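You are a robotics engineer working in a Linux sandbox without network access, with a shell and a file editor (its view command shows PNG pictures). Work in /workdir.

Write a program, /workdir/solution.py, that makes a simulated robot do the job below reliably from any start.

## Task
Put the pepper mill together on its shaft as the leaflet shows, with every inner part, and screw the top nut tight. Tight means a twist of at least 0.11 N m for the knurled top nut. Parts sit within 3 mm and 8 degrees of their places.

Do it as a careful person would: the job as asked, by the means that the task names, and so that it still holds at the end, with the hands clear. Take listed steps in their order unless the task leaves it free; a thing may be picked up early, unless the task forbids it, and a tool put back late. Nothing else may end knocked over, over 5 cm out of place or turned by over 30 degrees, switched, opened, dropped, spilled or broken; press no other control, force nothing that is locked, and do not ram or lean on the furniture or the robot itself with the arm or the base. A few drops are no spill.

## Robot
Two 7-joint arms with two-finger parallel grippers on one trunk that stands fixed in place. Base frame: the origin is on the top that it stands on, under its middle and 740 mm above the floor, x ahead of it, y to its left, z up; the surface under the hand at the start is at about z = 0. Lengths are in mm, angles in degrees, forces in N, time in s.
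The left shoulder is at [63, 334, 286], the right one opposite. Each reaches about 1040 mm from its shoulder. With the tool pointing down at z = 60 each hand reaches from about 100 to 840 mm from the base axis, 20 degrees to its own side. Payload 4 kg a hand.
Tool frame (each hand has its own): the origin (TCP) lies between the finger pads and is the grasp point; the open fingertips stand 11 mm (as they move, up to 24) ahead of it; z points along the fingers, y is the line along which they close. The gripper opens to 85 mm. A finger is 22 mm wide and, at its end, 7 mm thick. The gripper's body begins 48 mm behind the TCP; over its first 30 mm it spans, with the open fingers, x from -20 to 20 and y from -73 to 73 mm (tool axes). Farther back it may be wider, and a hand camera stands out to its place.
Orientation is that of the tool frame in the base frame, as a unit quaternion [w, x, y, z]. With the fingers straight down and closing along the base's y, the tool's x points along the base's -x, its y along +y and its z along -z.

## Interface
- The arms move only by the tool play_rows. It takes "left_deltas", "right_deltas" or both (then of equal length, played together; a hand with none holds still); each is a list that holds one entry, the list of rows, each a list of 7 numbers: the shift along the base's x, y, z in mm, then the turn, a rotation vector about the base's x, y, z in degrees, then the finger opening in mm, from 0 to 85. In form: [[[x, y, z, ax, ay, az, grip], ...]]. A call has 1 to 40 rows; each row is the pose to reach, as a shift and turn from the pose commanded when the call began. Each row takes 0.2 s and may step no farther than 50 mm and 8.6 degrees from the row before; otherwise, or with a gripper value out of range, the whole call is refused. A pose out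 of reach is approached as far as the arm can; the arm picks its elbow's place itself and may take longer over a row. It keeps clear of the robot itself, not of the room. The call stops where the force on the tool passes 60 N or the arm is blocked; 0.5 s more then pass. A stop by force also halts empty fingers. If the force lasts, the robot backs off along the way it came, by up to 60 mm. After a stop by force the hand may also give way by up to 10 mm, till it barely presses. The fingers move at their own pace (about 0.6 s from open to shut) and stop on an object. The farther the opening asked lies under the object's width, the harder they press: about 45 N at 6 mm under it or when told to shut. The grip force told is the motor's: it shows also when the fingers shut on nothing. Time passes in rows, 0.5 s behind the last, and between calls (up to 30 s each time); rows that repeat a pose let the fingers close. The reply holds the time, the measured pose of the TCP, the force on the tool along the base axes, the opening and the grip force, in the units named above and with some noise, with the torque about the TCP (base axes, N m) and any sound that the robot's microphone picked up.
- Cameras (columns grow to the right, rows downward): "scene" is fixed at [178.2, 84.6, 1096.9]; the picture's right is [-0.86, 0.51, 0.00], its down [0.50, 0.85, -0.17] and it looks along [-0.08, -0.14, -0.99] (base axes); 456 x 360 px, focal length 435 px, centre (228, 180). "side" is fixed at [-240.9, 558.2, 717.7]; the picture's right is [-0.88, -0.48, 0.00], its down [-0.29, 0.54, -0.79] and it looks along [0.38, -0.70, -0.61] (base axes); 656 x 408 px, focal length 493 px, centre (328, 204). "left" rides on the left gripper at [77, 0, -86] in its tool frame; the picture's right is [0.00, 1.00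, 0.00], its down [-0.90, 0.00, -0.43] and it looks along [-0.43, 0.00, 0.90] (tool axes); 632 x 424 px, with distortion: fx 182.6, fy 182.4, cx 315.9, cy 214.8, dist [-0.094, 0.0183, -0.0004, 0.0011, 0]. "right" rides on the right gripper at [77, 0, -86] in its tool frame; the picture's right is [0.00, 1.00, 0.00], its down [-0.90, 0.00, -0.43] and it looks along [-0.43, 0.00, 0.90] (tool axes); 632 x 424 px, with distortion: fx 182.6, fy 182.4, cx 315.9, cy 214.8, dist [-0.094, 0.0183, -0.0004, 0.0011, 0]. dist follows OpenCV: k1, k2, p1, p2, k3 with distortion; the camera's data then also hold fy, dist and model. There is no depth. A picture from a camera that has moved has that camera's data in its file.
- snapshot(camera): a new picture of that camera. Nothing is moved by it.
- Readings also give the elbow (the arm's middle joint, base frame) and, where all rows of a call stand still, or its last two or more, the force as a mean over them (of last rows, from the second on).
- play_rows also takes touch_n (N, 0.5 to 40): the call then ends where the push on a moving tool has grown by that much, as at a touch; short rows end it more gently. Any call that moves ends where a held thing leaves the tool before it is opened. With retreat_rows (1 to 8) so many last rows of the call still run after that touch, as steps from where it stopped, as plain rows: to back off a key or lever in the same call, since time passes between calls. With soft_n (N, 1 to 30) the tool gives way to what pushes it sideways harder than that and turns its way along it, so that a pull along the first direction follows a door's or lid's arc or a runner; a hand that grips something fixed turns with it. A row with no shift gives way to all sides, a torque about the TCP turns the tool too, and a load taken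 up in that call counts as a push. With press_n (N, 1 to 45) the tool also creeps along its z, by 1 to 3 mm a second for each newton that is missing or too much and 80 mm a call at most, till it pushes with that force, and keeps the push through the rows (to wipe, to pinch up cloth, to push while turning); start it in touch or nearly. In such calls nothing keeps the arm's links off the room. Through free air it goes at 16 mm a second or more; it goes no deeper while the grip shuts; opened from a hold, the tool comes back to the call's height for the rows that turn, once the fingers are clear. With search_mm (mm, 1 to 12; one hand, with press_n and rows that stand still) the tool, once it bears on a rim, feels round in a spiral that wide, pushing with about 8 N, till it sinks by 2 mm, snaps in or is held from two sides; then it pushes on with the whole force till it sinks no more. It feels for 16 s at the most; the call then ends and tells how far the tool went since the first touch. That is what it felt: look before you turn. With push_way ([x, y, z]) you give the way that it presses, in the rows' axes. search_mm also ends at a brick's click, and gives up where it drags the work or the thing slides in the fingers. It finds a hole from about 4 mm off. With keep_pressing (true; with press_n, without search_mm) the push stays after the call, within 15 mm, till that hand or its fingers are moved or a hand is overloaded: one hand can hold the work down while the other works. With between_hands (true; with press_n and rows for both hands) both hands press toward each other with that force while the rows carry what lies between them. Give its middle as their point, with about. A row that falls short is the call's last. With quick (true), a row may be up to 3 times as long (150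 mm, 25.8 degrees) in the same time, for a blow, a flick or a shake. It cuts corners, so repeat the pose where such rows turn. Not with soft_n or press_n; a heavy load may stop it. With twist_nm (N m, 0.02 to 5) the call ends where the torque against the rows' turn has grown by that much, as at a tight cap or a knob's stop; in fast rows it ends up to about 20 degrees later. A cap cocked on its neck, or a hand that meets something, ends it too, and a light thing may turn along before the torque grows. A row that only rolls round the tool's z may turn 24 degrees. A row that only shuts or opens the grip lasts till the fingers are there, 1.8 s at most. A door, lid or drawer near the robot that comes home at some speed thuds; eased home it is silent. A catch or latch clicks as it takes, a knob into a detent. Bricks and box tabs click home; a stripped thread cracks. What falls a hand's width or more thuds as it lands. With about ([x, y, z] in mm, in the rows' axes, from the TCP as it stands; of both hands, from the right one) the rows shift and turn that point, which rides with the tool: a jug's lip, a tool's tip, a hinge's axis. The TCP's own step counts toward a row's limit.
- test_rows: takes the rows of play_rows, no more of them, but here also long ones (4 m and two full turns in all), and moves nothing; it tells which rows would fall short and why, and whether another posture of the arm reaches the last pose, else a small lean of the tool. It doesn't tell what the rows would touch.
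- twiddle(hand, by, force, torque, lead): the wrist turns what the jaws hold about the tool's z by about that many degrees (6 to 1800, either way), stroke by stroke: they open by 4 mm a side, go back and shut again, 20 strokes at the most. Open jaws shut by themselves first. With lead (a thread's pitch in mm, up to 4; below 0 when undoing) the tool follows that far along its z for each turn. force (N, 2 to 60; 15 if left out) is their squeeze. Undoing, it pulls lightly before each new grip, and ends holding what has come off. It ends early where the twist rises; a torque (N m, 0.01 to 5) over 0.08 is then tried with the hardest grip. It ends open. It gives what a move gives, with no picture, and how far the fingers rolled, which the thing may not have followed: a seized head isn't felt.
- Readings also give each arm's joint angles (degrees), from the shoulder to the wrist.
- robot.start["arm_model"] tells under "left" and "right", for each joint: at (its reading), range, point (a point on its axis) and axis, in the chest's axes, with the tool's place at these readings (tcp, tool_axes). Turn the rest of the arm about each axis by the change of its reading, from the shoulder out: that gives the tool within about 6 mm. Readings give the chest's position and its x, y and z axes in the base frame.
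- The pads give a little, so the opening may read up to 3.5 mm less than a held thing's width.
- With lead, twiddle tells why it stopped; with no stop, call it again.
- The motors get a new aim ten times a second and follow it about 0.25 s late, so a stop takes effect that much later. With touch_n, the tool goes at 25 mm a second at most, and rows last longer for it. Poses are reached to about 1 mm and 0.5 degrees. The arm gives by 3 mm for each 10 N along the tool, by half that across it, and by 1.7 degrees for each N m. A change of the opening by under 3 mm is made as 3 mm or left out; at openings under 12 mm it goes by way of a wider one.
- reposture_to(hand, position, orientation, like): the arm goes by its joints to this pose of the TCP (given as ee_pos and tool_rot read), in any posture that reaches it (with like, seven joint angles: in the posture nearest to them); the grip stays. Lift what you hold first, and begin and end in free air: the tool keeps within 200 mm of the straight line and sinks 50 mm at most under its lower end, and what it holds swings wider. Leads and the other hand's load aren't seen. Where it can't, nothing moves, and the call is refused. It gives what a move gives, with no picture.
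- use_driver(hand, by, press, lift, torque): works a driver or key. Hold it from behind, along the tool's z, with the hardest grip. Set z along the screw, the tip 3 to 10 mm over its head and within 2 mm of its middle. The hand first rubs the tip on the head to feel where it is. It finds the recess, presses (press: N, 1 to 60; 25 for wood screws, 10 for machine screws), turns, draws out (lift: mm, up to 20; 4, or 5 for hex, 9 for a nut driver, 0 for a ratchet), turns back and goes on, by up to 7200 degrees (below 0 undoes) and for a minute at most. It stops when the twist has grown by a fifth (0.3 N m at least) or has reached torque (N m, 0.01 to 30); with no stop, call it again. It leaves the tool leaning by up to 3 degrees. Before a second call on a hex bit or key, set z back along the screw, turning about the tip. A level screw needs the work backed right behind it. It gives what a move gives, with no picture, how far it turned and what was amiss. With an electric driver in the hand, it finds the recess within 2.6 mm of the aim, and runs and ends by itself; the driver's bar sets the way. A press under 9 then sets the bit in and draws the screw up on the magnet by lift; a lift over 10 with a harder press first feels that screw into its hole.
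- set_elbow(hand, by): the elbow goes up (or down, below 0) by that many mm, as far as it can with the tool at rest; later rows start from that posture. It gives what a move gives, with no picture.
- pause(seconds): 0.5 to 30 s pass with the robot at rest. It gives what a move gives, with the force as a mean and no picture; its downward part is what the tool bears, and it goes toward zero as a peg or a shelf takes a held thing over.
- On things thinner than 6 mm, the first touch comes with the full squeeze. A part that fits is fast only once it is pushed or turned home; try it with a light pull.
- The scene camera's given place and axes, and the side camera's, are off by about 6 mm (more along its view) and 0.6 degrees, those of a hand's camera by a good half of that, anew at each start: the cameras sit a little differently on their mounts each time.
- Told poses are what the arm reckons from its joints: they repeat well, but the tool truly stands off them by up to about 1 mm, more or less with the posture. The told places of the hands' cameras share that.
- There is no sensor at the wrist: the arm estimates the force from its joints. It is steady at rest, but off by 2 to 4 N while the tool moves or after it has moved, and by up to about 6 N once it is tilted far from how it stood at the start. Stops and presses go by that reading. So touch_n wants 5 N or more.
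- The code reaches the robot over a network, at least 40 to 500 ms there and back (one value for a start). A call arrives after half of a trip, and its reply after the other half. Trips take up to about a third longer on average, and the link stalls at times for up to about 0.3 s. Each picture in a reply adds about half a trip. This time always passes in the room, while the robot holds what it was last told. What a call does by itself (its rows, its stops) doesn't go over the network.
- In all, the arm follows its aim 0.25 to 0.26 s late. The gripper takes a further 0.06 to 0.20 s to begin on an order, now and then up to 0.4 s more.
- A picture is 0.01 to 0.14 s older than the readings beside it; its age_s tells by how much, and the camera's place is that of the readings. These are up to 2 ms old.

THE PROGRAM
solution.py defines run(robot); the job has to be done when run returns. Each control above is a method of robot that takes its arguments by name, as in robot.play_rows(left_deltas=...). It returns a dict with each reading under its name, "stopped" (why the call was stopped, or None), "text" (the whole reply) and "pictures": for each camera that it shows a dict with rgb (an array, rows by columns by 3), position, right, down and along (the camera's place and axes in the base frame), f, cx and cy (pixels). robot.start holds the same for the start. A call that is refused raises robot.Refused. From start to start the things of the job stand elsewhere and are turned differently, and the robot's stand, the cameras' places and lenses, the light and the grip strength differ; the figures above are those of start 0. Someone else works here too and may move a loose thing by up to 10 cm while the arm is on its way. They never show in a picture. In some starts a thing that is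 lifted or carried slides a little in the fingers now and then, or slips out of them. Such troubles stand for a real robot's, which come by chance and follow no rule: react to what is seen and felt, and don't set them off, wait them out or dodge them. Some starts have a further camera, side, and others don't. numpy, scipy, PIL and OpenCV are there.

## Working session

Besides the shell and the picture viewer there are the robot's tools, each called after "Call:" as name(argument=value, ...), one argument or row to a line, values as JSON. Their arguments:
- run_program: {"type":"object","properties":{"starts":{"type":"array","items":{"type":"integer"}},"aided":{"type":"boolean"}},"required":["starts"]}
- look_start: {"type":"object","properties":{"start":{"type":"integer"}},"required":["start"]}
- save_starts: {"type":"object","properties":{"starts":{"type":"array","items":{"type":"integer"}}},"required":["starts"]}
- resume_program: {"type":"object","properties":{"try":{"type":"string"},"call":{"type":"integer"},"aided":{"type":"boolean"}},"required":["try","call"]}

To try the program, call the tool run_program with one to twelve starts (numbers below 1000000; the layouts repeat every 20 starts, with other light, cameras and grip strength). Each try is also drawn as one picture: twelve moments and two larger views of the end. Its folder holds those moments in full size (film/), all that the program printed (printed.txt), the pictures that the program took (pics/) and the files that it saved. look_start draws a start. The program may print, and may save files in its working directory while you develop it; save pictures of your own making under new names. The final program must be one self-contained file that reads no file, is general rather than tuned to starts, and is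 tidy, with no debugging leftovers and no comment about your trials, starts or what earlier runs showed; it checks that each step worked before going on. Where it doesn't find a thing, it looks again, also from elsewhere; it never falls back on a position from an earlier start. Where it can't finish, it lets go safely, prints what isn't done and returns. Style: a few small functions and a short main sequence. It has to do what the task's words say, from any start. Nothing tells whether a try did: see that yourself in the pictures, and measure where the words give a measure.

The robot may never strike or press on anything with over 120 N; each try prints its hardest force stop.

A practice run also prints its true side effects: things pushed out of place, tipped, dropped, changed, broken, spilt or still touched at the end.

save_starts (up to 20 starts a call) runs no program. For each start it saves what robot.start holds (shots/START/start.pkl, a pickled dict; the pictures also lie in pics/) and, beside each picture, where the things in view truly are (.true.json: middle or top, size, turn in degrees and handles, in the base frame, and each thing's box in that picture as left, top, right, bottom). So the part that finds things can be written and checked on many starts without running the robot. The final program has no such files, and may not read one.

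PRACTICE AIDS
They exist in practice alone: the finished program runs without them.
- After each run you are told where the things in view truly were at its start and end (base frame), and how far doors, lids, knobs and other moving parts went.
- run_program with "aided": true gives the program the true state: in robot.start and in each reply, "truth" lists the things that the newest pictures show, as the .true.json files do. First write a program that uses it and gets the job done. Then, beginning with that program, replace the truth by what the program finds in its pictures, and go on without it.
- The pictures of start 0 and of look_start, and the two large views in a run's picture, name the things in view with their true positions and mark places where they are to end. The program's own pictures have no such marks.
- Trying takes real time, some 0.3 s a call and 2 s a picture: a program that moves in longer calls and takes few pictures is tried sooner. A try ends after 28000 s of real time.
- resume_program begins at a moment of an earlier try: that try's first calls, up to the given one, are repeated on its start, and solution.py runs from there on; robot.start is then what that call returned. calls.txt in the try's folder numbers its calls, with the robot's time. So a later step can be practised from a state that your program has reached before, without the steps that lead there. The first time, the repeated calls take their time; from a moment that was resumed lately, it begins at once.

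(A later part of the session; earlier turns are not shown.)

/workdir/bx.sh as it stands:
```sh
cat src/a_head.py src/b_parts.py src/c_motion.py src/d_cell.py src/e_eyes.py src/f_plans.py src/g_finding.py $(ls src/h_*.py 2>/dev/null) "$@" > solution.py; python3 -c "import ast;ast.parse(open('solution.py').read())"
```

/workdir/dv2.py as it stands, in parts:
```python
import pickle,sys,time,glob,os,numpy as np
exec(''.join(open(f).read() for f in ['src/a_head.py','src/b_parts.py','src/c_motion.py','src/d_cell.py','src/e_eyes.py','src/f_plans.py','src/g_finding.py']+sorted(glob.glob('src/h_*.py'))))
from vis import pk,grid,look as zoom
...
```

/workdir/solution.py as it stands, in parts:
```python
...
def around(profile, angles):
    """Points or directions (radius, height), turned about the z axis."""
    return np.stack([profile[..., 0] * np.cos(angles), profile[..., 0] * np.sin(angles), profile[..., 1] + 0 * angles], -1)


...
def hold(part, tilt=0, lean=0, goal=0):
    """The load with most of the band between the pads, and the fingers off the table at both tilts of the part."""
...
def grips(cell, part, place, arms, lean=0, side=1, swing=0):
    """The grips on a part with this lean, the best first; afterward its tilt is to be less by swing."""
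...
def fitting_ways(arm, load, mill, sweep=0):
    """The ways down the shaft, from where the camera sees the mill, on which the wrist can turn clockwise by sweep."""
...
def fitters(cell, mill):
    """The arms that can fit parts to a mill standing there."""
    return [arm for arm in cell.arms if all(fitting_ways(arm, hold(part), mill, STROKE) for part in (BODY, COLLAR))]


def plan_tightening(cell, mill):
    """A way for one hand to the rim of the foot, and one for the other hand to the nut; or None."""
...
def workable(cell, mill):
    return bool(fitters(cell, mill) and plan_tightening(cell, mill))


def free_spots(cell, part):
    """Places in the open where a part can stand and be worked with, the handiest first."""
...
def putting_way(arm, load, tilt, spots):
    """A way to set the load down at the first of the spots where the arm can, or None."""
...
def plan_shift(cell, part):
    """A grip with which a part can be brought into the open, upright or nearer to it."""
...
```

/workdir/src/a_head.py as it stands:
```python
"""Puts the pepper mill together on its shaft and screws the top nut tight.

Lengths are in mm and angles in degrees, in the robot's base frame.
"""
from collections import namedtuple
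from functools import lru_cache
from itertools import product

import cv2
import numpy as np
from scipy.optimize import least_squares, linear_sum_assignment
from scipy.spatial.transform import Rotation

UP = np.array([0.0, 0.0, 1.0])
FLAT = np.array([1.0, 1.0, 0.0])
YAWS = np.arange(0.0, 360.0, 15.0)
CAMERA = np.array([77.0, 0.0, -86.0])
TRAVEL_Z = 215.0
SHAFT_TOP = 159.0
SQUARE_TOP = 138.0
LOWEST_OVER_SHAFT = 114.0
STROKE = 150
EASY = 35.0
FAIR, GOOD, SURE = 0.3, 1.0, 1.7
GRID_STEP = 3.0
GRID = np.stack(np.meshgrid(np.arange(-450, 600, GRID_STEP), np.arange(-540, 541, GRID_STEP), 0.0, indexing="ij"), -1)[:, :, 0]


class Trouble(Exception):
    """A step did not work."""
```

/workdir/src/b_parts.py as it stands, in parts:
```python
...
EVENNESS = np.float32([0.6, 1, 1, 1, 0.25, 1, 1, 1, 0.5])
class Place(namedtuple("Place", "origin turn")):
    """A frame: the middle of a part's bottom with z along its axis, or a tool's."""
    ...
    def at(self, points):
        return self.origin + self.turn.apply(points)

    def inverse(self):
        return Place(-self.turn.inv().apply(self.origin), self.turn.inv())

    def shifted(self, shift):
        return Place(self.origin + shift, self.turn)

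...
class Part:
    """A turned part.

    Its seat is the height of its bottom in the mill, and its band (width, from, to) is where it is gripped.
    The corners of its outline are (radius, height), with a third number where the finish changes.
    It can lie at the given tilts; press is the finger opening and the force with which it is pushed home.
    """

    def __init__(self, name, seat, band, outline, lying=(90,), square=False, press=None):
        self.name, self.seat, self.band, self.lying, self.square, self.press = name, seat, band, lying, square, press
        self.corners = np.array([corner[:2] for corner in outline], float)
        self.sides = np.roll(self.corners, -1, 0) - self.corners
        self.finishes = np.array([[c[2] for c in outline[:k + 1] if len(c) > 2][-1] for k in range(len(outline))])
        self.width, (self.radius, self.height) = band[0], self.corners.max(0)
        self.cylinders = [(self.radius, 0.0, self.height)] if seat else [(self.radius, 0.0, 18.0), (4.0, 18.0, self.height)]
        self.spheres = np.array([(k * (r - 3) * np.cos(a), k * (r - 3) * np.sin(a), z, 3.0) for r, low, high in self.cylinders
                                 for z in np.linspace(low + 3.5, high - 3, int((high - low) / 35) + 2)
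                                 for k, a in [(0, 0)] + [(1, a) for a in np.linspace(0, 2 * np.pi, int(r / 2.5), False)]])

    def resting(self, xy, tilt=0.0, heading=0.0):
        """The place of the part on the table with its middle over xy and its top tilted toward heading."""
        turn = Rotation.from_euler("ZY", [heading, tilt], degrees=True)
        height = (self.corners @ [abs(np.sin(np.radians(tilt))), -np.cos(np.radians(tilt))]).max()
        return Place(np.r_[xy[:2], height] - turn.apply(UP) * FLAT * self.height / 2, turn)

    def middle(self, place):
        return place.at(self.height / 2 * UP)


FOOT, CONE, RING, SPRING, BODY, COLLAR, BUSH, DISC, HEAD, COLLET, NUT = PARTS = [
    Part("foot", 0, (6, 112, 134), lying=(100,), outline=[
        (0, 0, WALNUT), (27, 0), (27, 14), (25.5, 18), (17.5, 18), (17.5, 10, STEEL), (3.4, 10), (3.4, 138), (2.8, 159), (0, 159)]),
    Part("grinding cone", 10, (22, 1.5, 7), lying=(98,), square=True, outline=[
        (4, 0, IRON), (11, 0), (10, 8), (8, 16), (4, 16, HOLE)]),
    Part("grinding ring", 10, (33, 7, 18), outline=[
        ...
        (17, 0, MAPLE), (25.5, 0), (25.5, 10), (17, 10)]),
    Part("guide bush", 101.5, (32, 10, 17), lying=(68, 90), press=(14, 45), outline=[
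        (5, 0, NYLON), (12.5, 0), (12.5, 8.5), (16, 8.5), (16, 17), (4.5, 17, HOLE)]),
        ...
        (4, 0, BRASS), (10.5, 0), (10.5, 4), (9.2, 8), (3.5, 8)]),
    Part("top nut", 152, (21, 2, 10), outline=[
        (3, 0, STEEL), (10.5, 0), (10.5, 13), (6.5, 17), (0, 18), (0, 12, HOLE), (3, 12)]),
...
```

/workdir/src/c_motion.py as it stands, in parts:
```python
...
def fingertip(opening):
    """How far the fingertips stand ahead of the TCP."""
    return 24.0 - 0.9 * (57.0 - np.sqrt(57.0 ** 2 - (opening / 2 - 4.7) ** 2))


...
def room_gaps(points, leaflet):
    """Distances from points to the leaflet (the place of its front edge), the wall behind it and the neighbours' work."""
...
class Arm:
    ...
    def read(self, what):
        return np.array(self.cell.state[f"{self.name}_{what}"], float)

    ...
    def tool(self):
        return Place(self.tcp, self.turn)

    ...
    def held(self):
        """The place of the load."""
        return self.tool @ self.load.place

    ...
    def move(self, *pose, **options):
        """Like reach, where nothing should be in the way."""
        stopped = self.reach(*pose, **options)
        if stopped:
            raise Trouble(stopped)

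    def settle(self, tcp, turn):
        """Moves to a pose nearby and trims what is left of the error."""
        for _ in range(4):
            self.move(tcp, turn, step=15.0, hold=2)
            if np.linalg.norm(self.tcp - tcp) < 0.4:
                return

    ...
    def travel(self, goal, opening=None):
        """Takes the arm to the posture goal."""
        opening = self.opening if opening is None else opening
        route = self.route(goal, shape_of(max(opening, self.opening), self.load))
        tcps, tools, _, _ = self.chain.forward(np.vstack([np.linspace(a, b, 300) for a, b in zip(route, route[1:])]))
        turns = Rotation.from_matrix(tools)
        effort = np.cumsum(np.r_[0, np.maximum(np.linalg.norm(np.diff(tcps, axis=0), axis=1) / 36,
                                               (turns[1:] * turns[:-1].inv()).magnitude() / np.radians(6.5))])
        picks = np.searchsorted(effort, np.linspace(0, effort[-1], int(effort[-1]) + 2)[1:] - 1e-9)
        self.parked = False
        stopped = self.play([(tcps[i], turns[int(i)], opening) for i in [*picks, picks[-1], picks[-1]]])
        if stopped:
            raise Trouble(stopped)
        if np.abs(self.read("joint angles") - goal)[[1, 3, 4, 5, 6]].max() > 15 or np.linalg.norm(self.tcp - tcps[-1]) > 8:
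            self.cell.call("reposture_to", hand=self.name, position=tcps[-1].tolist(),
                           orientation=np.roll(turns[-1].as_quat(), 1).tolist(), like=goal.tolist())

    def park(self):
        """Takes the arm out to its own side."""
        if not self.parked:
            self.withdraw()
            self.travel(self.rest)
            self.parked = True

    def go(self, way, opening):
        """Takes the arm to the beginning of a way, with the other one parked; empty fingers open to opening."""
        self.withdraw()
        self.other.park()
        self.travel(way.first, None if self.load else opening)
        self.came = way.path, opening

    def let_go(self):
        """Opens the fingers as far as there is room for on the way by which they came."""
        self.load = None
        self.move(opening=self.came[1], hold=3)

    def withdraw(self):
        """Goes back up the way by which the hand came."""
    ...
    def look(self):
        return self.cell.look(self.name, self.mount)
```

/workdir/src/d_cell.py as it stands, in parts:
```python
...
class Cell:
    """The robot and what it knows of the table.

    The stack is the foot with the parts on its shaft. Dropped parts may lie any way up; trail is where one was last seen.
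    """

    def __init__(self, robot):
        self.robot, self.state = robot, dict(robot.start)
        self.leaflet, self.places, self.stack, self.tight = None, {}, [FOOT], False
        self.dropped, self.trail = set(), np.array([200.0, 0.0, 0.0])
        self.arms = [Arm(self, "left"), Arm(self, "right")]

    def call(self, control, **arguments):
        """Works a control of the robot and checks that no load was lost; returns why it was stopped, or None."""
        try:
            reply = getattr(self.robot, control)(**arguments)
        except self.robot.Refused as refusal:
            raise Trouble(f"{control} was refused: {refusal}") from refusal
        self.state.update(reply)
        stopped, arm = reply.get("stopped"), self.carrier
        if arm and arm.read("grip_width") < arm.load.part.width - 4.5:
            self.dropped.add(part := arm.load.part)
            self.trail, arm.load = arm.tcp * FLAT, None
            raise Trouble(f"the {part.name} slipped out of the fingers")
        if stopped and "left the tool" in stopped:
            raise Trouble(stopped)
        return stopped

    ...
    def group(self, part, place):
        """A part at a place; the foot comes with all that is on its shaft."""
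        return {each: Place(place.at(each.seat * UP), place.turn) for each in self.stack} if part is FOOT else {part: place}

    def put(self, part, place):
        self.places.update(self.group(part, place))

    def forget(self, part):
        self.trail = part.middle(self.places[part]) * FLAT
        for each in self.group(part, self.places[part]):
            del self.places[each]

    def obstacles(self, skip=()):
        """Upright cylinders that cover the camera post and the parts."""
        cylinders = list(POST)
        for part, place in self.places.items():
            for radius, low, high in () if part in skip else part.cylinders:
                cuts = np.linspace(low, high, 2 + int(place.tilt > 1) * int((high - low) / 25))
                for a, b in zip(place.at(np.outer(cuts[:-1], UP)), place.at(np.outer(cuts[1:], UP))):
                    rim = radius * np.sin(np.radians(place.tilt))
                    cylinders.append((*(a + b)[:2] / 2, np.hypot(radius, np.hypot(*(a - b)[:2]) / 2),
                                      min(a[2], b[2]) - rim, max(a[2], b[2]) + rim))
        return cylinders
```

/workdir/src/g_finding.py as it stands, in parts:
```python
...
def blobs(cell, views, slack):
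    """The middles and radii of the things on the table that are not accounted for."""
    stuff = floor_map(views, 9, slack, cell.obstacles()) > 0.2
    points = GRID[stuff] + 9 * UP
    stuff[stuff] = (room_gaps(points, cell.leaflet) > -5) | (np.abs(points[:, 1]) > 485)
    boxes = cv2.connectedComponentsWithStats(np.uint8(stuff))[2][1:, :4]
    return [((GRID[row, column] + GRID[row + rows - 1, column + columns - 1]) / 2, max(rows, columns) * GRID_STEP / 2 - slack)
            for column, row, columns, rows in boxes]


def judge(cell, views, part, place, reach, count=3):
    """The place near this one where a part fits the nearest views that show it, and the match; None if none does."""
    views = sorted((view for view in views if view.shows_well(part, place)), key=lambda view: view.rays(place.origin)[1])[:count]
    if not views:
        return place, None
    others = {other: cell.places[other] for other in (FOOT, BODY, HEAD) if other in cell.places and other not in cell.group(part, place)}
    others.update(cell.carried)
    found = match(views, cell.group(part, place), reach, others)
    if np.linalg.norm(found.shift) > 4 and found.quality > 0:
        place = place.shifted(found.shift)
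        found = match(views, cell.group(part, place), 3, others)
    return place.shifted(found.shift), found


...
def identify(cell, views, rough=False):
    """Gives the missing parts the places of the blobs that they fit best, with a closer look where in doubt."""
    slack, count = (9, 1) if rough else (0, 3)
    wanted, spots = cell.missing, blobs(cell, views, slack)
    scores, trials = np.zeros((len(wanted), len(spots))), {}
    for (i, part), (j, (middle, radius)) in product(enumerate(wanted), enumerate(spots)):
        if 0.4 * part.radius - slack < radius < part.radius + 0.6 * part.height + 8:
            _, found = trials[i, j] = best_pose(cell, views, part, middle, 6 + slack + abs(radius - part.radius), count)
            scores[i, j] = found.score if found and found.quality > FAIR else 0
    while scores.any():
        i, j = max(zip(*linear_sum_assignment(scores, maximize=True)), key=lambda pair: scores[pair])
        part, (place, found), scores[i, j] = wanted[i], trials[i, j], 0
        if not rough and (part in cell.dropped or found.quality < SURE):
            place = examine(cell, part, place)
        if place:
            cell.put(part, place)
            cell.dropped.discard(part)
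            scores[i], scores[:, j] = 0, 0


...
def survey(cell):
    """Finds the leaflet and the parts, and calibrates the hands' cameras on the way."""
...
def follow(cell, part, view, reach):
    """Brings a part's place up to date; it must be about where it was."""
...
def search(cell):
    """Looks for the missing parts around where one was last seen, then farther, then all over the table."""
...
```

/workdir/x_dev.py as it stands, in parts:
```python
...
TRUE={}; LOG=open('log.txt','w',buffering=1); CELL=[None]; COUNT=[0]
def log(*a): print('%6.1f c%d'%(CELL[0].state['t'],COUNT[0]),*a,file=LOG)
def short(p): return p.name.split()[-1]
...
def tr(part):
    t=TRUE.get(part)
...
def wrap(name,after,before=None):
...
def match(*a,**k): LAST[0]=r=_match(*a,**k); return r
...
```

```bash
cd /workdir; cat x2.py | tail -60; for r in 016 017; do echo == $r; cat runs/${r}_start15/printed.txt | cut -c1-420 | head -50; done
```

```text
def run(robot):
    cell=Cell(robot); arm=cell.arms[0]
    def st(tag):
        T=snap(arm)
        print(tag,'t',cell.state['t'],'tcp',arm.tcp,'j7',arm.read('joint angles')[6],
          *([T[FOOT]['centre'][:2],T[FOOT]['yaw'],T[FOOT]['tilt'],'nut',T[NUT]['yaw'],T[NUT]['foot_top_z'][0]] if NUT in T and FOOT in T else []))
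    for tq in (0.25,0.25,0.3,0.3,0.4,0.4,0.6,1.0,2.0):
        cell.call('twiddle',hand=arm.name,by=120,force=15,lead=1,torque=tq); notes(cell); st(tq)
== 016
[ 12.8  32.1  -3.9 126.  113.9 -69.2 -23.5] [ 13.5  32.1  -2.8 126.3 113.5 -69.7 -22.9] 746.8
holder 54.0 33.9 [4.5 1.3 3.7] [ 18.3  65.1  -9.9 124.5  91.6 -54.4   9.7] [ 23.7  64.4  -3.3 124.8  89.9 -60.7  10.1]
at nut t 770.5 tcp [210.8  65.3 182. ] F [ 0.8 -0.7 -0.8] j7 -114.9 w 33.5 [211.0, 65.0] -135.0 0 nut -62.0 156.0
      >> ['fingers rolled: 1030.0', 'strokes: 6']
[0.09, -0.17, -0.05] [-0.49, -0.16, 0.61]
0.2 t 835.1 tcp [211.7  65.4 179.2] F [-0.2  0.  -0.8] j7 159.0 w 31.7 [211.0, 65.0] -135.0 0 nut -12.0 153.0
      >> ['fingers rolled: 526.0', 'strokes: 5', 'stopped: the twist at the wrist rose to the torque asked for']
[0.23, 0.03, -0.15] [-0.44, -0.01, 0.88]
0.2 t 887.9 tcp [210.9  65.8 178.2] F [ 0.5  0.3 -0.5] j7 105.3 w 31.7 [211.0, 65.0] -135.0 0 nut 156.0 152.0
      >> ['fingers rolled: 2.0', 'strokes: 2', 'stopped: the twist at the wrist rose to the torque asked for']
[0.18, -0.14, -0.13] [-0.36, 0.0, 0.73]
0.2 t 900.0 tcp [210.8  66.  178.1] F [ 0.5  0.3 -0.1] j7 109.9 w 31.7 [211.0, 65.0] -135.0 0 nut 149.0 152.0
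      >> ['fingers rolled: 2.0', 'strokes: 2', 'stopped: the twist at the wrist rose to the torque asked for']
[0.25, -0.2, -0.08] [-0.44, 0.07, 0.75]
0.2 t 912.0 tcp [211.   65.9 178. ] F [-1.2 -0.3 -0.6] j7 112.4 w 31.7 [211.0, 65.0] -135.0 0 nut 146.0 152.0
== 017
      >> ['fingers rolled: 2.0', 'strokes: 2', 'stopped: the twist at the wrist rose to the torque asked for']
0.25 t 923.9 tcp [212.1  66.1 178.5] j7 113.8 [211.0, 65.0] -134.0 0 nut 143.0 152.0
      >> ['fingers rolled: 2.0', 'strokes: 2', 'stopped: the twist at the wrist rose to the torque asked for']
0.25 t 935.4 tcp [211.8  66.2 178.6] j7 117.1 [211.0, 65.0] -134.0 0 nut 140.0 152.0
      >> ['fingers rolled: 1.0', 'strokes: 2', 'stopped: the twist at the wrist rose to the torque asked for']
0.3 t 947.5 tcp [211.5  66.4 178.5] j7 121.6 [211.0, 65.0] -134.0 0 nut 137.0 152.0
      >> ['fingers rolled: 21.0', 'strokes: 2', 'stopped: the twist at the wrist rose to the torque asked for']
0.3 t 961.0 tcp [211.5  66.5 178.6] j7 144.3 [211.0, 65.0] -134.0 0 nut 136.0 152.0
      >> ['fingers rolled: 120.0', 'strokes: 2']
0.4 t 978.7 tcp [211.8  66.3 179. ] j7 143.9 [211.0, 65.0] -134.0 0 nut 133.0 152.0
      >> ['fingers rolled: 120.0', 'strokes: 2']
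0.4 t 996.8 tcp [212.2  65.  178.9] j7 143.4 [211.0, 65.0] -134.0 0 nut 132.0 152.0
      >> ['fingers rolled: 120.0', 'strokes: 2']
0.6 t 1013.7 tcp [213.1  64.  178.5] j7 143.0 [212.0, 65.0] -134.0 0 nut 131.0 152.0
      >> ['fingers rolled: 120.0', 'strokes: 2']
1.0 t 1030.0 tcp [212.8  63.7 180.6] j7 142.8 [212.0, 65.0] -134.0 0 nut 130.0 152.0
      >> ['fingers rolled: 120.0', 'strokes: 2']
2.0 t 1046.3 tcp [212.8  65.  180.2] j7 142.5 [211.0, 65.0] -134.0 0 nut 129.0 152.0
```

```bash
cd /workdir; tail -40 runs/016_start15/solution.py; tail -25 runs/015_start15/solution.py; cat runs/015_start15/printed.txt | cut -c1-300 | head -30; grep -n "NUT\|nut" runs/012_start15/printed.txt | tail; tail -12 runs/012_start15/printed.txt | cut -c1-250
```

```text
np.set_printoptions(suppress=True,precision=1)
def true_places(cell):
    out={}
    for t in cell.state['truth']:
        for part in PARTS:
            if t['name'].split()[-1]==part.name.split()[-1] and abs(t['centre'][1])<480: out[part]=t
    return out
def true_leaflet(T):
    for t in T:
        if t['name']=='leaflet':
            R=Rotation.from_euler('z',t['yaw']+90,degrees=True); return Place(np.r_[t['centre'][:2],0]-R.apply([96,0,0]),R)
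    R=Rotation.from_euler('z',175,degrees=True); return Place(np.array([-255,90,0])-R.apply([96,0,0]),R)
def snap(arm,name=None):
    arm.cell.call('snapshot',camera=arm.name); p=arm.cell.state['pictures'][arm.name]
    if name:
        p['tcp']=arm.tcp;p['R']=arm.turn.as_matrix();p['w']=arm.read('grip_width');p['truth']=arm.cell.state['truth'];p['load']=arm.load and (arm.load.part.name,arm.load.place.origin,arm.load.place.turn.as_matrix())
        pickle.dump(p,open('%04d_%s.pkl'%(arm.cell.state['t'],name.replace(' ','-')),'wb'))
    return true_places(arm.cell)
def show(cell,*parts):
    T=true_places(cell)
    print('      ',' | '.join(f"{p.name} {T[p]['centre']} yaw {T[p]['yaw']} tilt {T[p]['tilt']} z {T[p]['foot_top_z']}" for p in parts if p in T))
def notes(cell):
    extra=[l.split('; the commanded')[0] for l in cell.state['text'].split('\n') if not l.startswith(('t:','left_','right_','chest','left joints','right joints','taken'))]
    if extra: print('      >>',extra)
def run(robot):
    cell=Cell(robot)
    for a in cell.arms: a.parked=True
    cell.leaflet=true_leaflet([dict(name='leaflet',centre=[480,141],yaw=-84)]); cell.stack=PARTS; cell.set_mill([211,65])
    def st(tag):
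        T=snap(arm)
        print(tag,'t',cell.state['t'],'tcp',arm.tcp,'F',arm.read('wrist_force'),'j7',arm.read('joint angles')[6],'w',arm.read('grip_width'),
          *([T[FOOT]['centre'][:2],T[FOOT]['yaw'],T[FOOT]['tilt'],'nut',T[NUT]['yaw'],T[NUT]['foot_top_z'][0]] if NUT in T and FOOT in T else []))
    h,w=plan_tightening(cell,cell.mill); aid,arm=h.arm,w.arm
    aid.go(h,74); print(aid.read('joint angles'),h.first,cell.state['t'])
    for p in h.path[1:4]: aid.move(p,h.turn)
    snap(aid,'holder'); aid.move(h.path[-1],h.turn,step=5,touch_n=10); aid.move(opening=46,hold=4); aid.parked=True
    print('holder',aid.read('grip_width'),aid.read('grip_force'),aid.read('wrist_force'),aid.read('joint angles'),h.last)
    arm.go(w,33); cell.set_mill(snap(arm,'turner')[FOOT]['centre']); arm.settle(cell.mill+[0,0,182.5],w.turn); st('at nut')
    for tq in (0.2,0.2,0.2,0.2):
        cell.call('twiddle',hand=arm.name,by=1800,force=15,lead=1,torque=tq); notes(cell); print(cell.state['left_ft_torque'],cell.state['right_ft_torque']); st(tq)
    def st(tag):
        T=snap(arm)
        print(tag,'t',cell.state['t'],'tcp',arm.tcp,'F',arm.read('wrist_force'),'j7',arm.read('joint angles')[6],'w',arm.read('grip_width'),
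          *([T[FOOT]['centre'][:2],T[FOOT]['yaw'],T[FOOT]['tilt'],'nut',T[NUT]['yaw'],T[NUT]['foot_top_z'][0]] if NUT in T and FOOT in T else []))
    st('start'); R0=arm.turn; xy=arm.tcp[:2]
    def roll(a): return R0*Rotation.from_euler('z',a,degrees=True)
    for k in range(4):
        arm.reach(None,roll(150),spin=20,press_n=8); notes(cell); st(k)
        arm.reach(opening=33,hold=2)
        if k<3: arm.reach(np.r_[xy,184.1-k*.4],roll(0),spin=20); arm.reach(opening=13,hold=2)
    arm.move(np.r_[xy,240]); cell.stack=PARTS; cell.set_mill(snap(arm)[FOOT]['centre']); arm.park()
    G=sorted([g for lean in (65,75,85) for g in grips(cell,FOOT,cell.places[FOOT],[aid],(54,3,16),lean)],key=lambda g:g.way.score)
    print([(round(g.way.score),round(180-g.load.place.tilt)) for g in G])
    load=hold(NUT,NUT.bands[0],0,0,0)
    for g in G:
        aid.waiting=g.way.last; W=fitting_ways(arm,load,cell.mill,150)
        if W: break
    print(g.way.path,g.way.last,len(W))
    aid.go(g.way,75)
    for p in g.way.path[1:4]: aid.move(p,g.way.turn)
    snap(aid,'holder'); aid.move(g.way.path[-1],g.way.turn,step=5,touch_n=10); aid.move(opening=46,hold=4); aid.parked=True
    print('holder',aid.read('grip_width'),aid.read('grip_force'),aid.read('wrist_force'))
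    w=W[0]; arm.go(w,33); cell.set_mill(snap(arm,'turner')[FOOT]['centre']); arm.settle(cell.mill+[0,0,183.5],w.turn); st('at nut')
    for tq in (0.2,0.2,0.2,0.2):
        cell.call('twiddle',hand='left',by=1800,force=15,lead=1,torque=tq); notes(cell); print(cell.state['left_ft_torque'],cell.state['right_ft_torque']); st(tq)
start t 666.0 tcp [211.3  66.1 184.2] F [-1.6  0.6  0.7] j7 6.0 w 20.9 [212.0, 66.0] -131.0 0 nut 173.0 158.0
0 t 671.7 tcp [212.   65.1 183.7] F [-1.1  0.3  9.5] j7 148.8 w 20.9 [212.0, 65.0] -131.0 0 nut 24.0 157.0
1 t 684.9 tcp [211.6  65.8 180. ] F [0.  0.  6.9] j7 160.5 w 20.5 [211.0, 66.0] -133.0 1 nut -124.0 157.0
2 t 697.7 tcp [211.7  65.3 180.1] F [ 0.  -0.6  8. ] j7 163.1 w 20.9 [211.0, 65.0] -133.0 1 nut 88.0 157.0
3 t 710.5 tcp [211.2  66.  179.5] F [ 0.6 -1.1  9. ] j7 163.7 w 20.9 [210.0, 66.0] -134.0 1 nut -62.0 156.0
[]
Traceback (most recent call last):
  File "solution.py", line 531, in run
    print(g.way.path,g.way.last,len(W))
          ^
UnboundLocalError: cannot access local variable 'g' where it is not associated with a value
94:top nut
95:   pick top nut left lean 0 width 20.9 35.0 t 645.6
96:       top nut [162.0, -224.0, 197.0] yaw 23.0 tilt 0 z [188.0, 206.0]
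98:       foot [212.0, 66.0, 80.0] yaw -131.0 tilt 0 z [0.0, 159.0] | top nut [212.0, 66.0, 167.0] yaw 173.0 tilt 0 z [158.0, 176.0]
       collet [245.0, -30.0, 4.0] yaw -70.0 tilt 0 z [0.0, 8.0]
   pick collet right lean 0 width 21.6 27.5 t 596.4
       collet [245.0, -30.0, 193.0] yaw -70.0 tilt 0 z [189.0, 197.0]
   poke [0 0] bottom 144.0 [1.2 2.3 0.9] True
       foot [211.0, 65.0, 80.0] yaw -131.0 tilt 0 z [0.0, 159.0] | collet [211.0, 65.0, 148.0] yaw -56.0 tilt 0 z [144.0, 152.0]
   pressed bottom 141.9 [-0.3 -0.4 20.5]
       foot [211.0, 66.0, 80.0] yaw -131.0 tilt 0 z [0.0, 159.0] | collet [211.0, 66.0, 148.0] yaw -58.0 tilt 0 z [144.0, 152.0]
top nut
   pick top nut left lean 0 width 20.9 35.0 t 645.6
       top nut [162.0, -224.0, 197.0] yaw 23.0 tilt 0 z [188.0, 206.0]
   poke [0 0] bottom 158.3 [-1.6  0.7  1.2] True
       foot [212.0, 66.0, 80.0] yaw -131.0 tilt 0 z [0.0, 159.0] | top nut [212.0, 66.0, 167.0] yaw 173.0 tilt 0 z [158.0, 176.0]
```

```bash
cd /workdir
cat > src/h_skills.py <<'EOF'
# ---------------------------------------------------------------- taking and putting

def approach(cell, way, part, opening):
    """Brings the open fingers around a part, with an eye on it."""
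    arm, planned = way.arm, cell.places[part].origin
    arm.go(way, opening)
    for stage, reach in ((way.path[0], 10), (way.path[2:4], 4)):
        arm.move(stage + cell.places[part].origin - planned, way.turn, hold=2)
        follow(cell, part, arm.look(), reach)
    path = way.path + cell.places[part].origin - planned
    arm.settle(path[4], way.turn)
    arm.move(path[5], way.turn, step=5.0, hold=2, touch_n=10)


def grasp(arm, width):
    """Shuts the fingers; returns whether there is a thing of that width between them."""
    arm.move(opening=max(0, width - 8), hold=4)
    return -4.5 < arm.read("grip_width") - width < 3


def take(cell, grip):
    """Picks a part up."""
    way, load = grip
    arm, part = way.arm, load.part
    approach(cell, way, part, part.width + 16)
    offset = arm.tool.inverse().at(cell.places[part].origin) - load.place.origin
    cell.forget(part)
    if not grasp(arm, part.width):
        cell.dropped.add(part)
        raise Trouble(f"the {part.name} is not between the fingers")
    arm.load = load._replace(place=load.place.shifted(offset * [1, 0, 1]))
    arm.withdraw()


def put_down(cell, arm):
    """Sets the load on the table."""
    part, _, way = arm.load
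    arm.go(way, part.width + 16)
    arm.move(way.path[1:4], way.turn)
    arm.reach(way.path[5] - 20 * UP, way.turn, step=3.0, touch_n=6)
    cell.put(part, part.resting(part.middle(arm.held)))
    if part in cell.dropped:
        cell.forget(part)
    arm.let_go()
    arm.withdraw()


def lay_aside(cell, arm):
    """Gives the load a way back to the table, where it is to get a closer look."""
    part = arm.load.part
    way = putting_way(arm, arm.load._replace(way=None), 0, free_spots(cell, part))
    arm.load = arm.load._replace(way=way)
    cell.dropped.add(part)


# ---------------------------------------------------------------- fitting

POKES = np.vstack([np.zeros(3), *(around(np.array([radius, 0.0]), np.linspace(0, 2 * np.pi, count, False))
                                  for radius, count in ((1.3, 5), (2.5, 8)))])


def rolled(turn, angle):
    return turn * Rotation.from_euler("z", angle, degrees=True)


def over_shaft(arm, place, height, turn):
    """Where the TCP is when a thing at this place in the fingers is on the shaft's axis at this height."""
    tcp = arm.cell.mill + height * UP - turn.apply(place.origin)
    return np.r_[tcp[:2], max(tcp[2], LOWEST_OVER_SHAFT)]


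def view_mill(cell, way, opening):
    """Takes a hand to where it sees the mill, and brings the places of the mill and of the load up to date."""
    arm = way.arm
    arm.go(way, opening)
    arm.move(way.path[0], way.turn, hold=2)
    view = arm.look()
    if arm.load:
        slid = match([view], cell.carried, 6, axes=[UP], on_table=False).shift
        arm.load = arm.load._replace(place=arm.load.place.shifted(arm.turn.inv().apply(slid)))
    follow(cell, FOOT, view, 6)
    return view


def sink(arm):
    """Lowers the load till it touches something; returns whether it got as far as the hand can take it."""
    part, place, _ = arm.load
    low = over_shaft(arm, place, part.seat - 6, arm.turn)[2]
    touched = arm.reach(np.r_[arm.tcp[:2], low], step=3.0, touch_n=6)
    return not touched or arm.held.origin[2] < part.seat + part.proud


def find_square(arm):
    """Turns the load on the top of the shaft's square till its hole goes over it."""
    for _ in range(6):
        arm.reach(None, rolled(arm.turn, 20), spin=3.0, press_n=7)
        if arm.held.origin[2] < SQUARE_TOP - 6:
            return sink(arm)


def thread(arm, turn):
    """Feels the load onto the shaft and down it; returns whether it went."""
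    part, place, _ = arm.load
    height = SHAFT_TOP
    arm.move(over_shaft(arm, place, height + 25, turn), turn)
    for poke in POKES:
        arm.settle(over_shaft(arm, place, height + 4, turn) + poke, turn)
        if sink(arm) or part.square and abs(arm.held.origin[2] - SQUARE_TOP) < 4.5 and find_square(arm):
            return True
        height = min(arm.held.origin[2], SHAFT_TOP)
        arm.move(arm.tcp + 4 * UP, turn)


def start_nut(arm):
    """Screws the nut on by a turn or so, pressing lightly so that the foot stays."""
    tcp, turn = arm.tcp, arm.turn
    for stroke in range(3):
        if stroke:
            arm.let_go()
            arm.move(tcp, turn, spin=20.0)
            grasp(arm, NUT.width)
        arm.reach(None, rolled(turn, STROKE), spin=20.0, press_n=8)


def fit(cell, arm):
    """Puts the load on the shaft."""
    part = arm.load.part
    ways = fitting_ways(arm, arm.load, cell.mill, STROKE if part.square or part is NUT else 0)
    if not ways:
        return lay_aside(cell, arm)
    view_mill(cell, ways[0], part.width + 12)
    try:
        if not thread(arm, ways[0].turn):
            return lay_aside(cell, arm)
    except Trouble:
        if arm.load:
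            raise
    cell.stack_up(part)
    if part is NUT and arm.load:
        start_nut(arm)
    arm.let_go()


def feel_height(arm, part, turn):
    """Presses a part home with the fingertips; returns the height of its bottom."""
    opening, force = part.press
    under_tips = Place((fingertip(opening) + part.height) * UP, None)
    arm.move(over_shaft(arm, under_tips, SHAFT_TOP + 5, turn), turn, opening, hold=3)
    low = over_shaft(arm, under_tips, part.seat - 6, turn)
    if arm.reach(low, turn, step=4.0, touch_n=6) and force:
        arm.reach(hold=10, press_n=force)
        arm.move(arm.tcp + 4 * UP, turn, hold=2)
        arm.reach(low, turn, step=2.0, touch_n=6)
    height = arm.tool.at(under_tips.origin)[2]
    arm.move(arm.tcp + 6 * UP, turn)
    return height


def see_height(cell, part, view):
    """The height at which a view shows the last part of the stack on the shaft; far below the table if it does not."""
    def score(height):
        things = {**cell.group(FOOT, cell.places[FOOT]), part: cell.places[FOOT].shifted(height * UP)}
        return match([view], things, 2).score
    return max([-999, *np.arange(part.seat, SHAFT_TOP, 4)], key=score)


def check_seat(cell):
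    """Makes sure that the last part is in its place, and takes hold of it again if it hangs above."""
    part = cell.stack[-1]
    ways = [way for arm in cell.arms for way in fitting_ways(arm, hold(part), cell.mill)]
    if not ways:
        raise Trouble("the mill is out of reach")
    way = min(ways, key=lambda way: way.score)
    view = view_mill(cell, way, part.width + 12)
    height = feel_height(way.arm, part, way.turn) if part.press else see_height(cell, part, view)
    if height < part.seat - 4:
        cell.unstack()
        raise Trouble(f"the {part.name} is not on the shaft")
    if height < max(part.seat + 3, 90):
        cell.seated = part
    elif part is not BUSH:
        way.arm.move(over_shaft(way.arm, hold(part).place, height + 25, way.turn), way.turn, part.width + 12, hold=3)
        way.arm.move(over_shaft(way.arm, hold(part).place, height, way.turn), way.turn, step=5.0, touch_n=10)
        if grasp(way.arm, part.width):
            cell.unstack()
            way.arm.load = hold(part)


def screw_down(cell, way):
    """Turns the nut till the twist stops it twice running."""
    arm, stops = way.arm, 0
    view_mill(cell, way, NUT.width + 12)
    arm.move(way.path[1], way.turn)
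    arm.settle(cell.mill + 182.5 * UP, way.turn)
    if not grasp(arm, NUT.width):
        cell.unstack()
        raise Trouble("the top nut is not on the shaft")
    arm.let_go()
    for _ in range(10):
        arm.settle(cell.mill + max(arm.tcp[2], 178) * UP, arm.turn)
        stopped = cell.call("twiddle", hand=arm.name, by=90 if stops else 1080, force=15, lead=1, torque=0.2 + 0.05 * stops)
        stops = stops + 1 if stopped and "twist" in stopped else 0
        if stops == 2:
            arm.move(arm.tcp + 30 * UP)
            cell.tight = abs(feel_height(arm, NUT, arm.turn) - NUT.seat) < 2.5
            return


def tighten(cell):
    """One hand holds the foot while the other screws the nut tight."""
    ways = plan_tightening(cell, cell.mill)
    if not ways:
        raise Trouble("there is no room to hold the foot")
    holder, turner = (way.arm for way in ways)
    approach(cell, ways[0], FOOT, 74)
    if not grasp(holder, 2 * FOOT.radius):
        raise Trouble("the foot is not between the fingers")
    holder.parked = True
    try:
        screw_down(cell, ways[1])
    finally:
        holder.parked = False
        turner.park()
    holder.park()


# ---------------------------------------------------------------- the job

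def next_grip(cell):
    """The grip on the next part, to fit it or to bring it into the open first; or on the foot, if that stands badly."""
    part, mill = PARTS[len(cell.stack)], cell.mill
    if cell.places[FOOT].tilt > 1 or not (workable(cell, mill) if part is CONE else fitters(cell, mill)):
        return plan_shift(cell, FOOT)
    direct = [] if cell.places[part].tilt > 1 else grips(cell, part, cell.places[part], fitters(cell, mill))
    return direct[0] if direct and direct[0].way.score < EASY else plan_shift(cell, part)


def advance(cell):
    """Takes the step that is due."""
    arm = cell.carrier
    if cell.leaflet is None:
        survey(cell)
    elif cell.missing:
        search(cell)
    elif arm:
        (put_down if arm.load.way else fit)(cell, arm)
    elif cell.stack == PARTS:
        tighten(cell)
    elif cell.seated is not cell.stack[-1]:
        check_seat(cell)
    else:
        take(cell, next_grip(cell))


def attempt(step, *arguments):
    """Takes a step, and tells of its trouble if it meets any."""
    try:
        step(*arguments)
    except Trouble as trouble:
        print(f"Trouble: {trouble}")


def give_up(cell):
    """Sets down what is held, takes the hands away and tells what is not done."""
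    for arm in cell.arms:
        if arm.load:
            lay_aside(cell, arm)
        if arm.load and arm.load.way:
            attempt(put_down, cell, arm)
        attempt(arm.park)
    left = PARTS[PARTS.index(cell.seated) + 1:-1]
    print("Not done:", ", ".join([f"fitting the {part.name}" for part in left] + ["screwing the top nut tight"]))


def run(robot):
    cell, steps = Cell(robot), Counter()
    while not cell.tight and steps[cell.seated] < 25:
        steps[cell.seated] += 1
        attempt(advance, cell)
    if cell.tight:
        print("The mill is together and its top nut is tight.")
    else:
        give_up(cell)
EOF
python3 - <<'EOF'
def sub(f,a,b,n=1):
    s=open(f).read(); assert a in s,(f,a); open(f,'w').write(s.replace(a,b) if n==0 else s.replace(a,b,n))
sub('src/a_head.py','import namedtuple','import Counter, namedtuple')
sub('src/b_parts.py','''It can lie at the given tilts; press is the finger opening and the force with which it is pushed home.
    """

    def __init__(self, name, seat, band, outline, lying=(90,), square=False, press=None):
        self.name, self.seat, self.band, self.lying, self.square, self.press = name, seat, band, lying, square, press
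''','''It can lie at the given tilts. It may stand proud of its seat when it is let go; press is the finger opening
    and the force with which it is then pushed home.
    """

    def __init__(self, name, seat, band, outline, lying=(90,), square=False, proud=4, press=None):
        self.name, self.seat, self.band, self.lying = name, seat, band, lying
        self.square, self.proud, self.press = square, proud, press
''')
sub('src/b_parts.py','lying=(68, 90), press','lying=(68, 90), proud=8, press')
sub('src/b_parts.py','(21, 2, 10), outline','(21, 2, 10), proud=9, press=(0, 0), outline')
sub('src/d_cell.py','''    The stack is the foot with the parts on its shaft. Dropped parts may lie any way up; trail is where one was last seen.
''','''    The stack is the foot with the parts on its shaft; seated is the last of them that is known to be in its place.
    Dropped parts may lie any way up; trail is where one was last seen.
''')
sub('src/d_cell.py','''self.leaflet, self.places, self.stack, self.tight = None, {}, [FOOT], False''','''self.leaflet, self.places, self.stack, self.seated, self.tight = None, {}, [FOOT], FOOT, False''')
sub('src/d_cell.py','''    def obstacles(''','''    def stack_up(self, part):
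        self.stack.append(part)
        self.put(FOOT, self.places[FOOT])

    def unstack(self):
        self.dropped.add(part := self.stack.pop())
        self.forget(part)

    def obstacles(''')
sub('src/g_finding.py','''            cell.dropped.discard(part)
''','''            if place.tilt < 1:
                cell.dropped.discard(part)
''')
sub('src/g_finding.py','''    if np.linalg.norm(found.shift) > 4 and found.quality > 0:
        place = place.shifted(found.shift)
        found = match(views, cell.group(part, place), 3, others)
    return''','''    if reach > 3 and np.linalg.norm(found.shift) > 4 and found.quality > 0:
        return judge(cell, views, part, place.shifted(found.shift), 3, count)
    return''')
sub('src/g_finding.py','''    stuff[stuff] = (room_gaps(points, cell.leaflet) > -5) | (np.abs(points[:, 1]) > 485)
''','''    stuff[stuff] = (room_gaps(points, cell.leaflet) > -5) | (np.abs(points[:, 1]) > 485)
''')
sub('src/c_motion.py','''        if np.abs(self.read("joint angles") - goal)[[1, 3, 4, 5, 6]].max() > 15 or np.linalg.norm(self.tcp - tcps[-1]) > 8:
            self.cell.call("reposture_to", hand=self.name, position=tcps[-1].tolist(),
                           orientation=np.roll(turns[-1].as_quat(), 1).tolist(), like=goal.tolist())
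''','''        short = np.linalg.norm(self.tcp - tcps[-1]) > 8
        if short or np.abs(self.read("joint angles") - goal)[[1, 3, 4, 5, 6]].max() > 15:
            with suppress(*[] if short else [Refusal]):
                self.cell.call("reposture_to", hand=self.name, position=tcps[-1].tolist(),
                               orientation=np.roll(turns[-1].as_quat(), 1).tolist(), like=goal.tolist())
''')
sub('src/a_head.py','from functools','from contextlib import suppress\nfrom functools')
sub('src/a_head.py','''    """A step did not work."""
''','''    """A step did not work."""


class Refusal(Trouble):
    """The robot would not do a call."""
''')
sub('src/d_cell.py','raise Trouble(f"{control} was refused','raise Refusal(f"{control} was refused')
EOF
cat >> x_dev.py <<'EOF'
def true_in_hand(arm):
    part=arm.load.part
    return arm.turn.inv().apply(np.array(TRUE[part]['centre'])-part.middle(arm.held)) if part in TRUE else '?'
def b_take(c,g): log('take',short(g.load.part),g.way.arm.name,'score %.0f'%g.way.score,'lean %.0f'%(180-Place(0,g.way.turn).tilt),'at',c.places[g.load.part].origin,'tilt %.0f'%c.places[g.load.part].tilt,'-> put' if g.load.way else '-> fit')
wrap('take',lambda r,b,c,g:log('  taken; offset',g.way.arm.load.place.origin-g.load.place.origin),b_take)
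wrap('grasp',lambda r,b,a,w:log('  grasp',w,'reads',a.read('grip_width'),a.read('grip_force'),r))
wrap('put_down',lambda r,b,c,a:log('put down',short(b),c.places[b].origin if b in c.places else c.trail),lambda c,a:a.load.part)
wrap('lay_aside',lambda r,b,c,a:log('LAY ASIDE',bool(a.load.way)))
wrap('view_mill',lambda r,b,c,w,o:w.arm.load and log('  in hand: slid %.1f'%(w.arm.load.place.origin-b)[2],'true-believed',true_in_hand(w.arm),tr(w.arm.load.part)),lambda c,w,o:w.arm.load and w.arm.load.place.origin)
wrap('sink',lambda r,b,a:log('  sink',short(a.load.part),(a.held.origin-a.cell.mill).round(1),a.read('wrist_force'),r))
wrap('find_square',lambda r,b,a:log('  square',r,'turned %.0f'%np.degrees((a.turn*b.inv()).magnitude())),lambda a:a.turn)
wrap('feel_height',lambda r,b,a,p,t:log('  felt',short(p),'%.1f'%r,'seat',p.seat))
wrap('see_height',lambda r,b,c,p,v:log('  seen',short(p),r,'seat',p.seat))
wrap('check_seat',lambda r,b,c:log('checked',short(c.seated),tr(b),tr(FOOT)),lambda c:c.stack[-1])
wrap('tighten',lambda r,b,c:log('tight',c.tight))
wrap('advance',lambda *a:0)
_run=run
def run(robot):
    try: _run(robot)
    finally:
        c=CELL[0]; log('END cpu %.0f'%time.process_time())
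        try:
            c.call('snapshot',camera='scene')
            for p in PARTS: log(tr(p))
        except Exception as e: log(e)
EOF
sh bx.sh x_dev.py; wc solution.py
```

```text
 1396  8517 69991 solution.py
```

```bash
cd /workdir; cat > ed.py <<'EOF'
def sub(f,a,b,n=1):
    f=f if '.' in f else __import__('glob').glob('src/'+f+'_*.py')[0]
    s=open(f).read(); assert a in s,(f,a); open(f,'w').write(s.replace(a,b) if n==0 else s.replace(a,b,n))
EOF
python3 - <<'EOF'
from ed import sub
sub('d','''self.leaflet, self.places, self.stack, self.seated, self.tight = None, {}, [FOOT], FOOT, False
''','''self.leaflet, self.places, self.stack, self.seated = None, {}, [FOOT], FOOT
        self.surveyed = self.tight = False
''')
sub('h','if cell.leaflet is None:\n        survey(cell)','if not cell.surveyed:\n        survey(cell)')
sub('g','''    cell.places.clear()
    identify(cell, views)
''','''    cell.places.clear()
    cell.surveyed = True
    identify(cell, views)
''')
EOF
sh bx.sh x_dev.py
```

```text
(no output)
```

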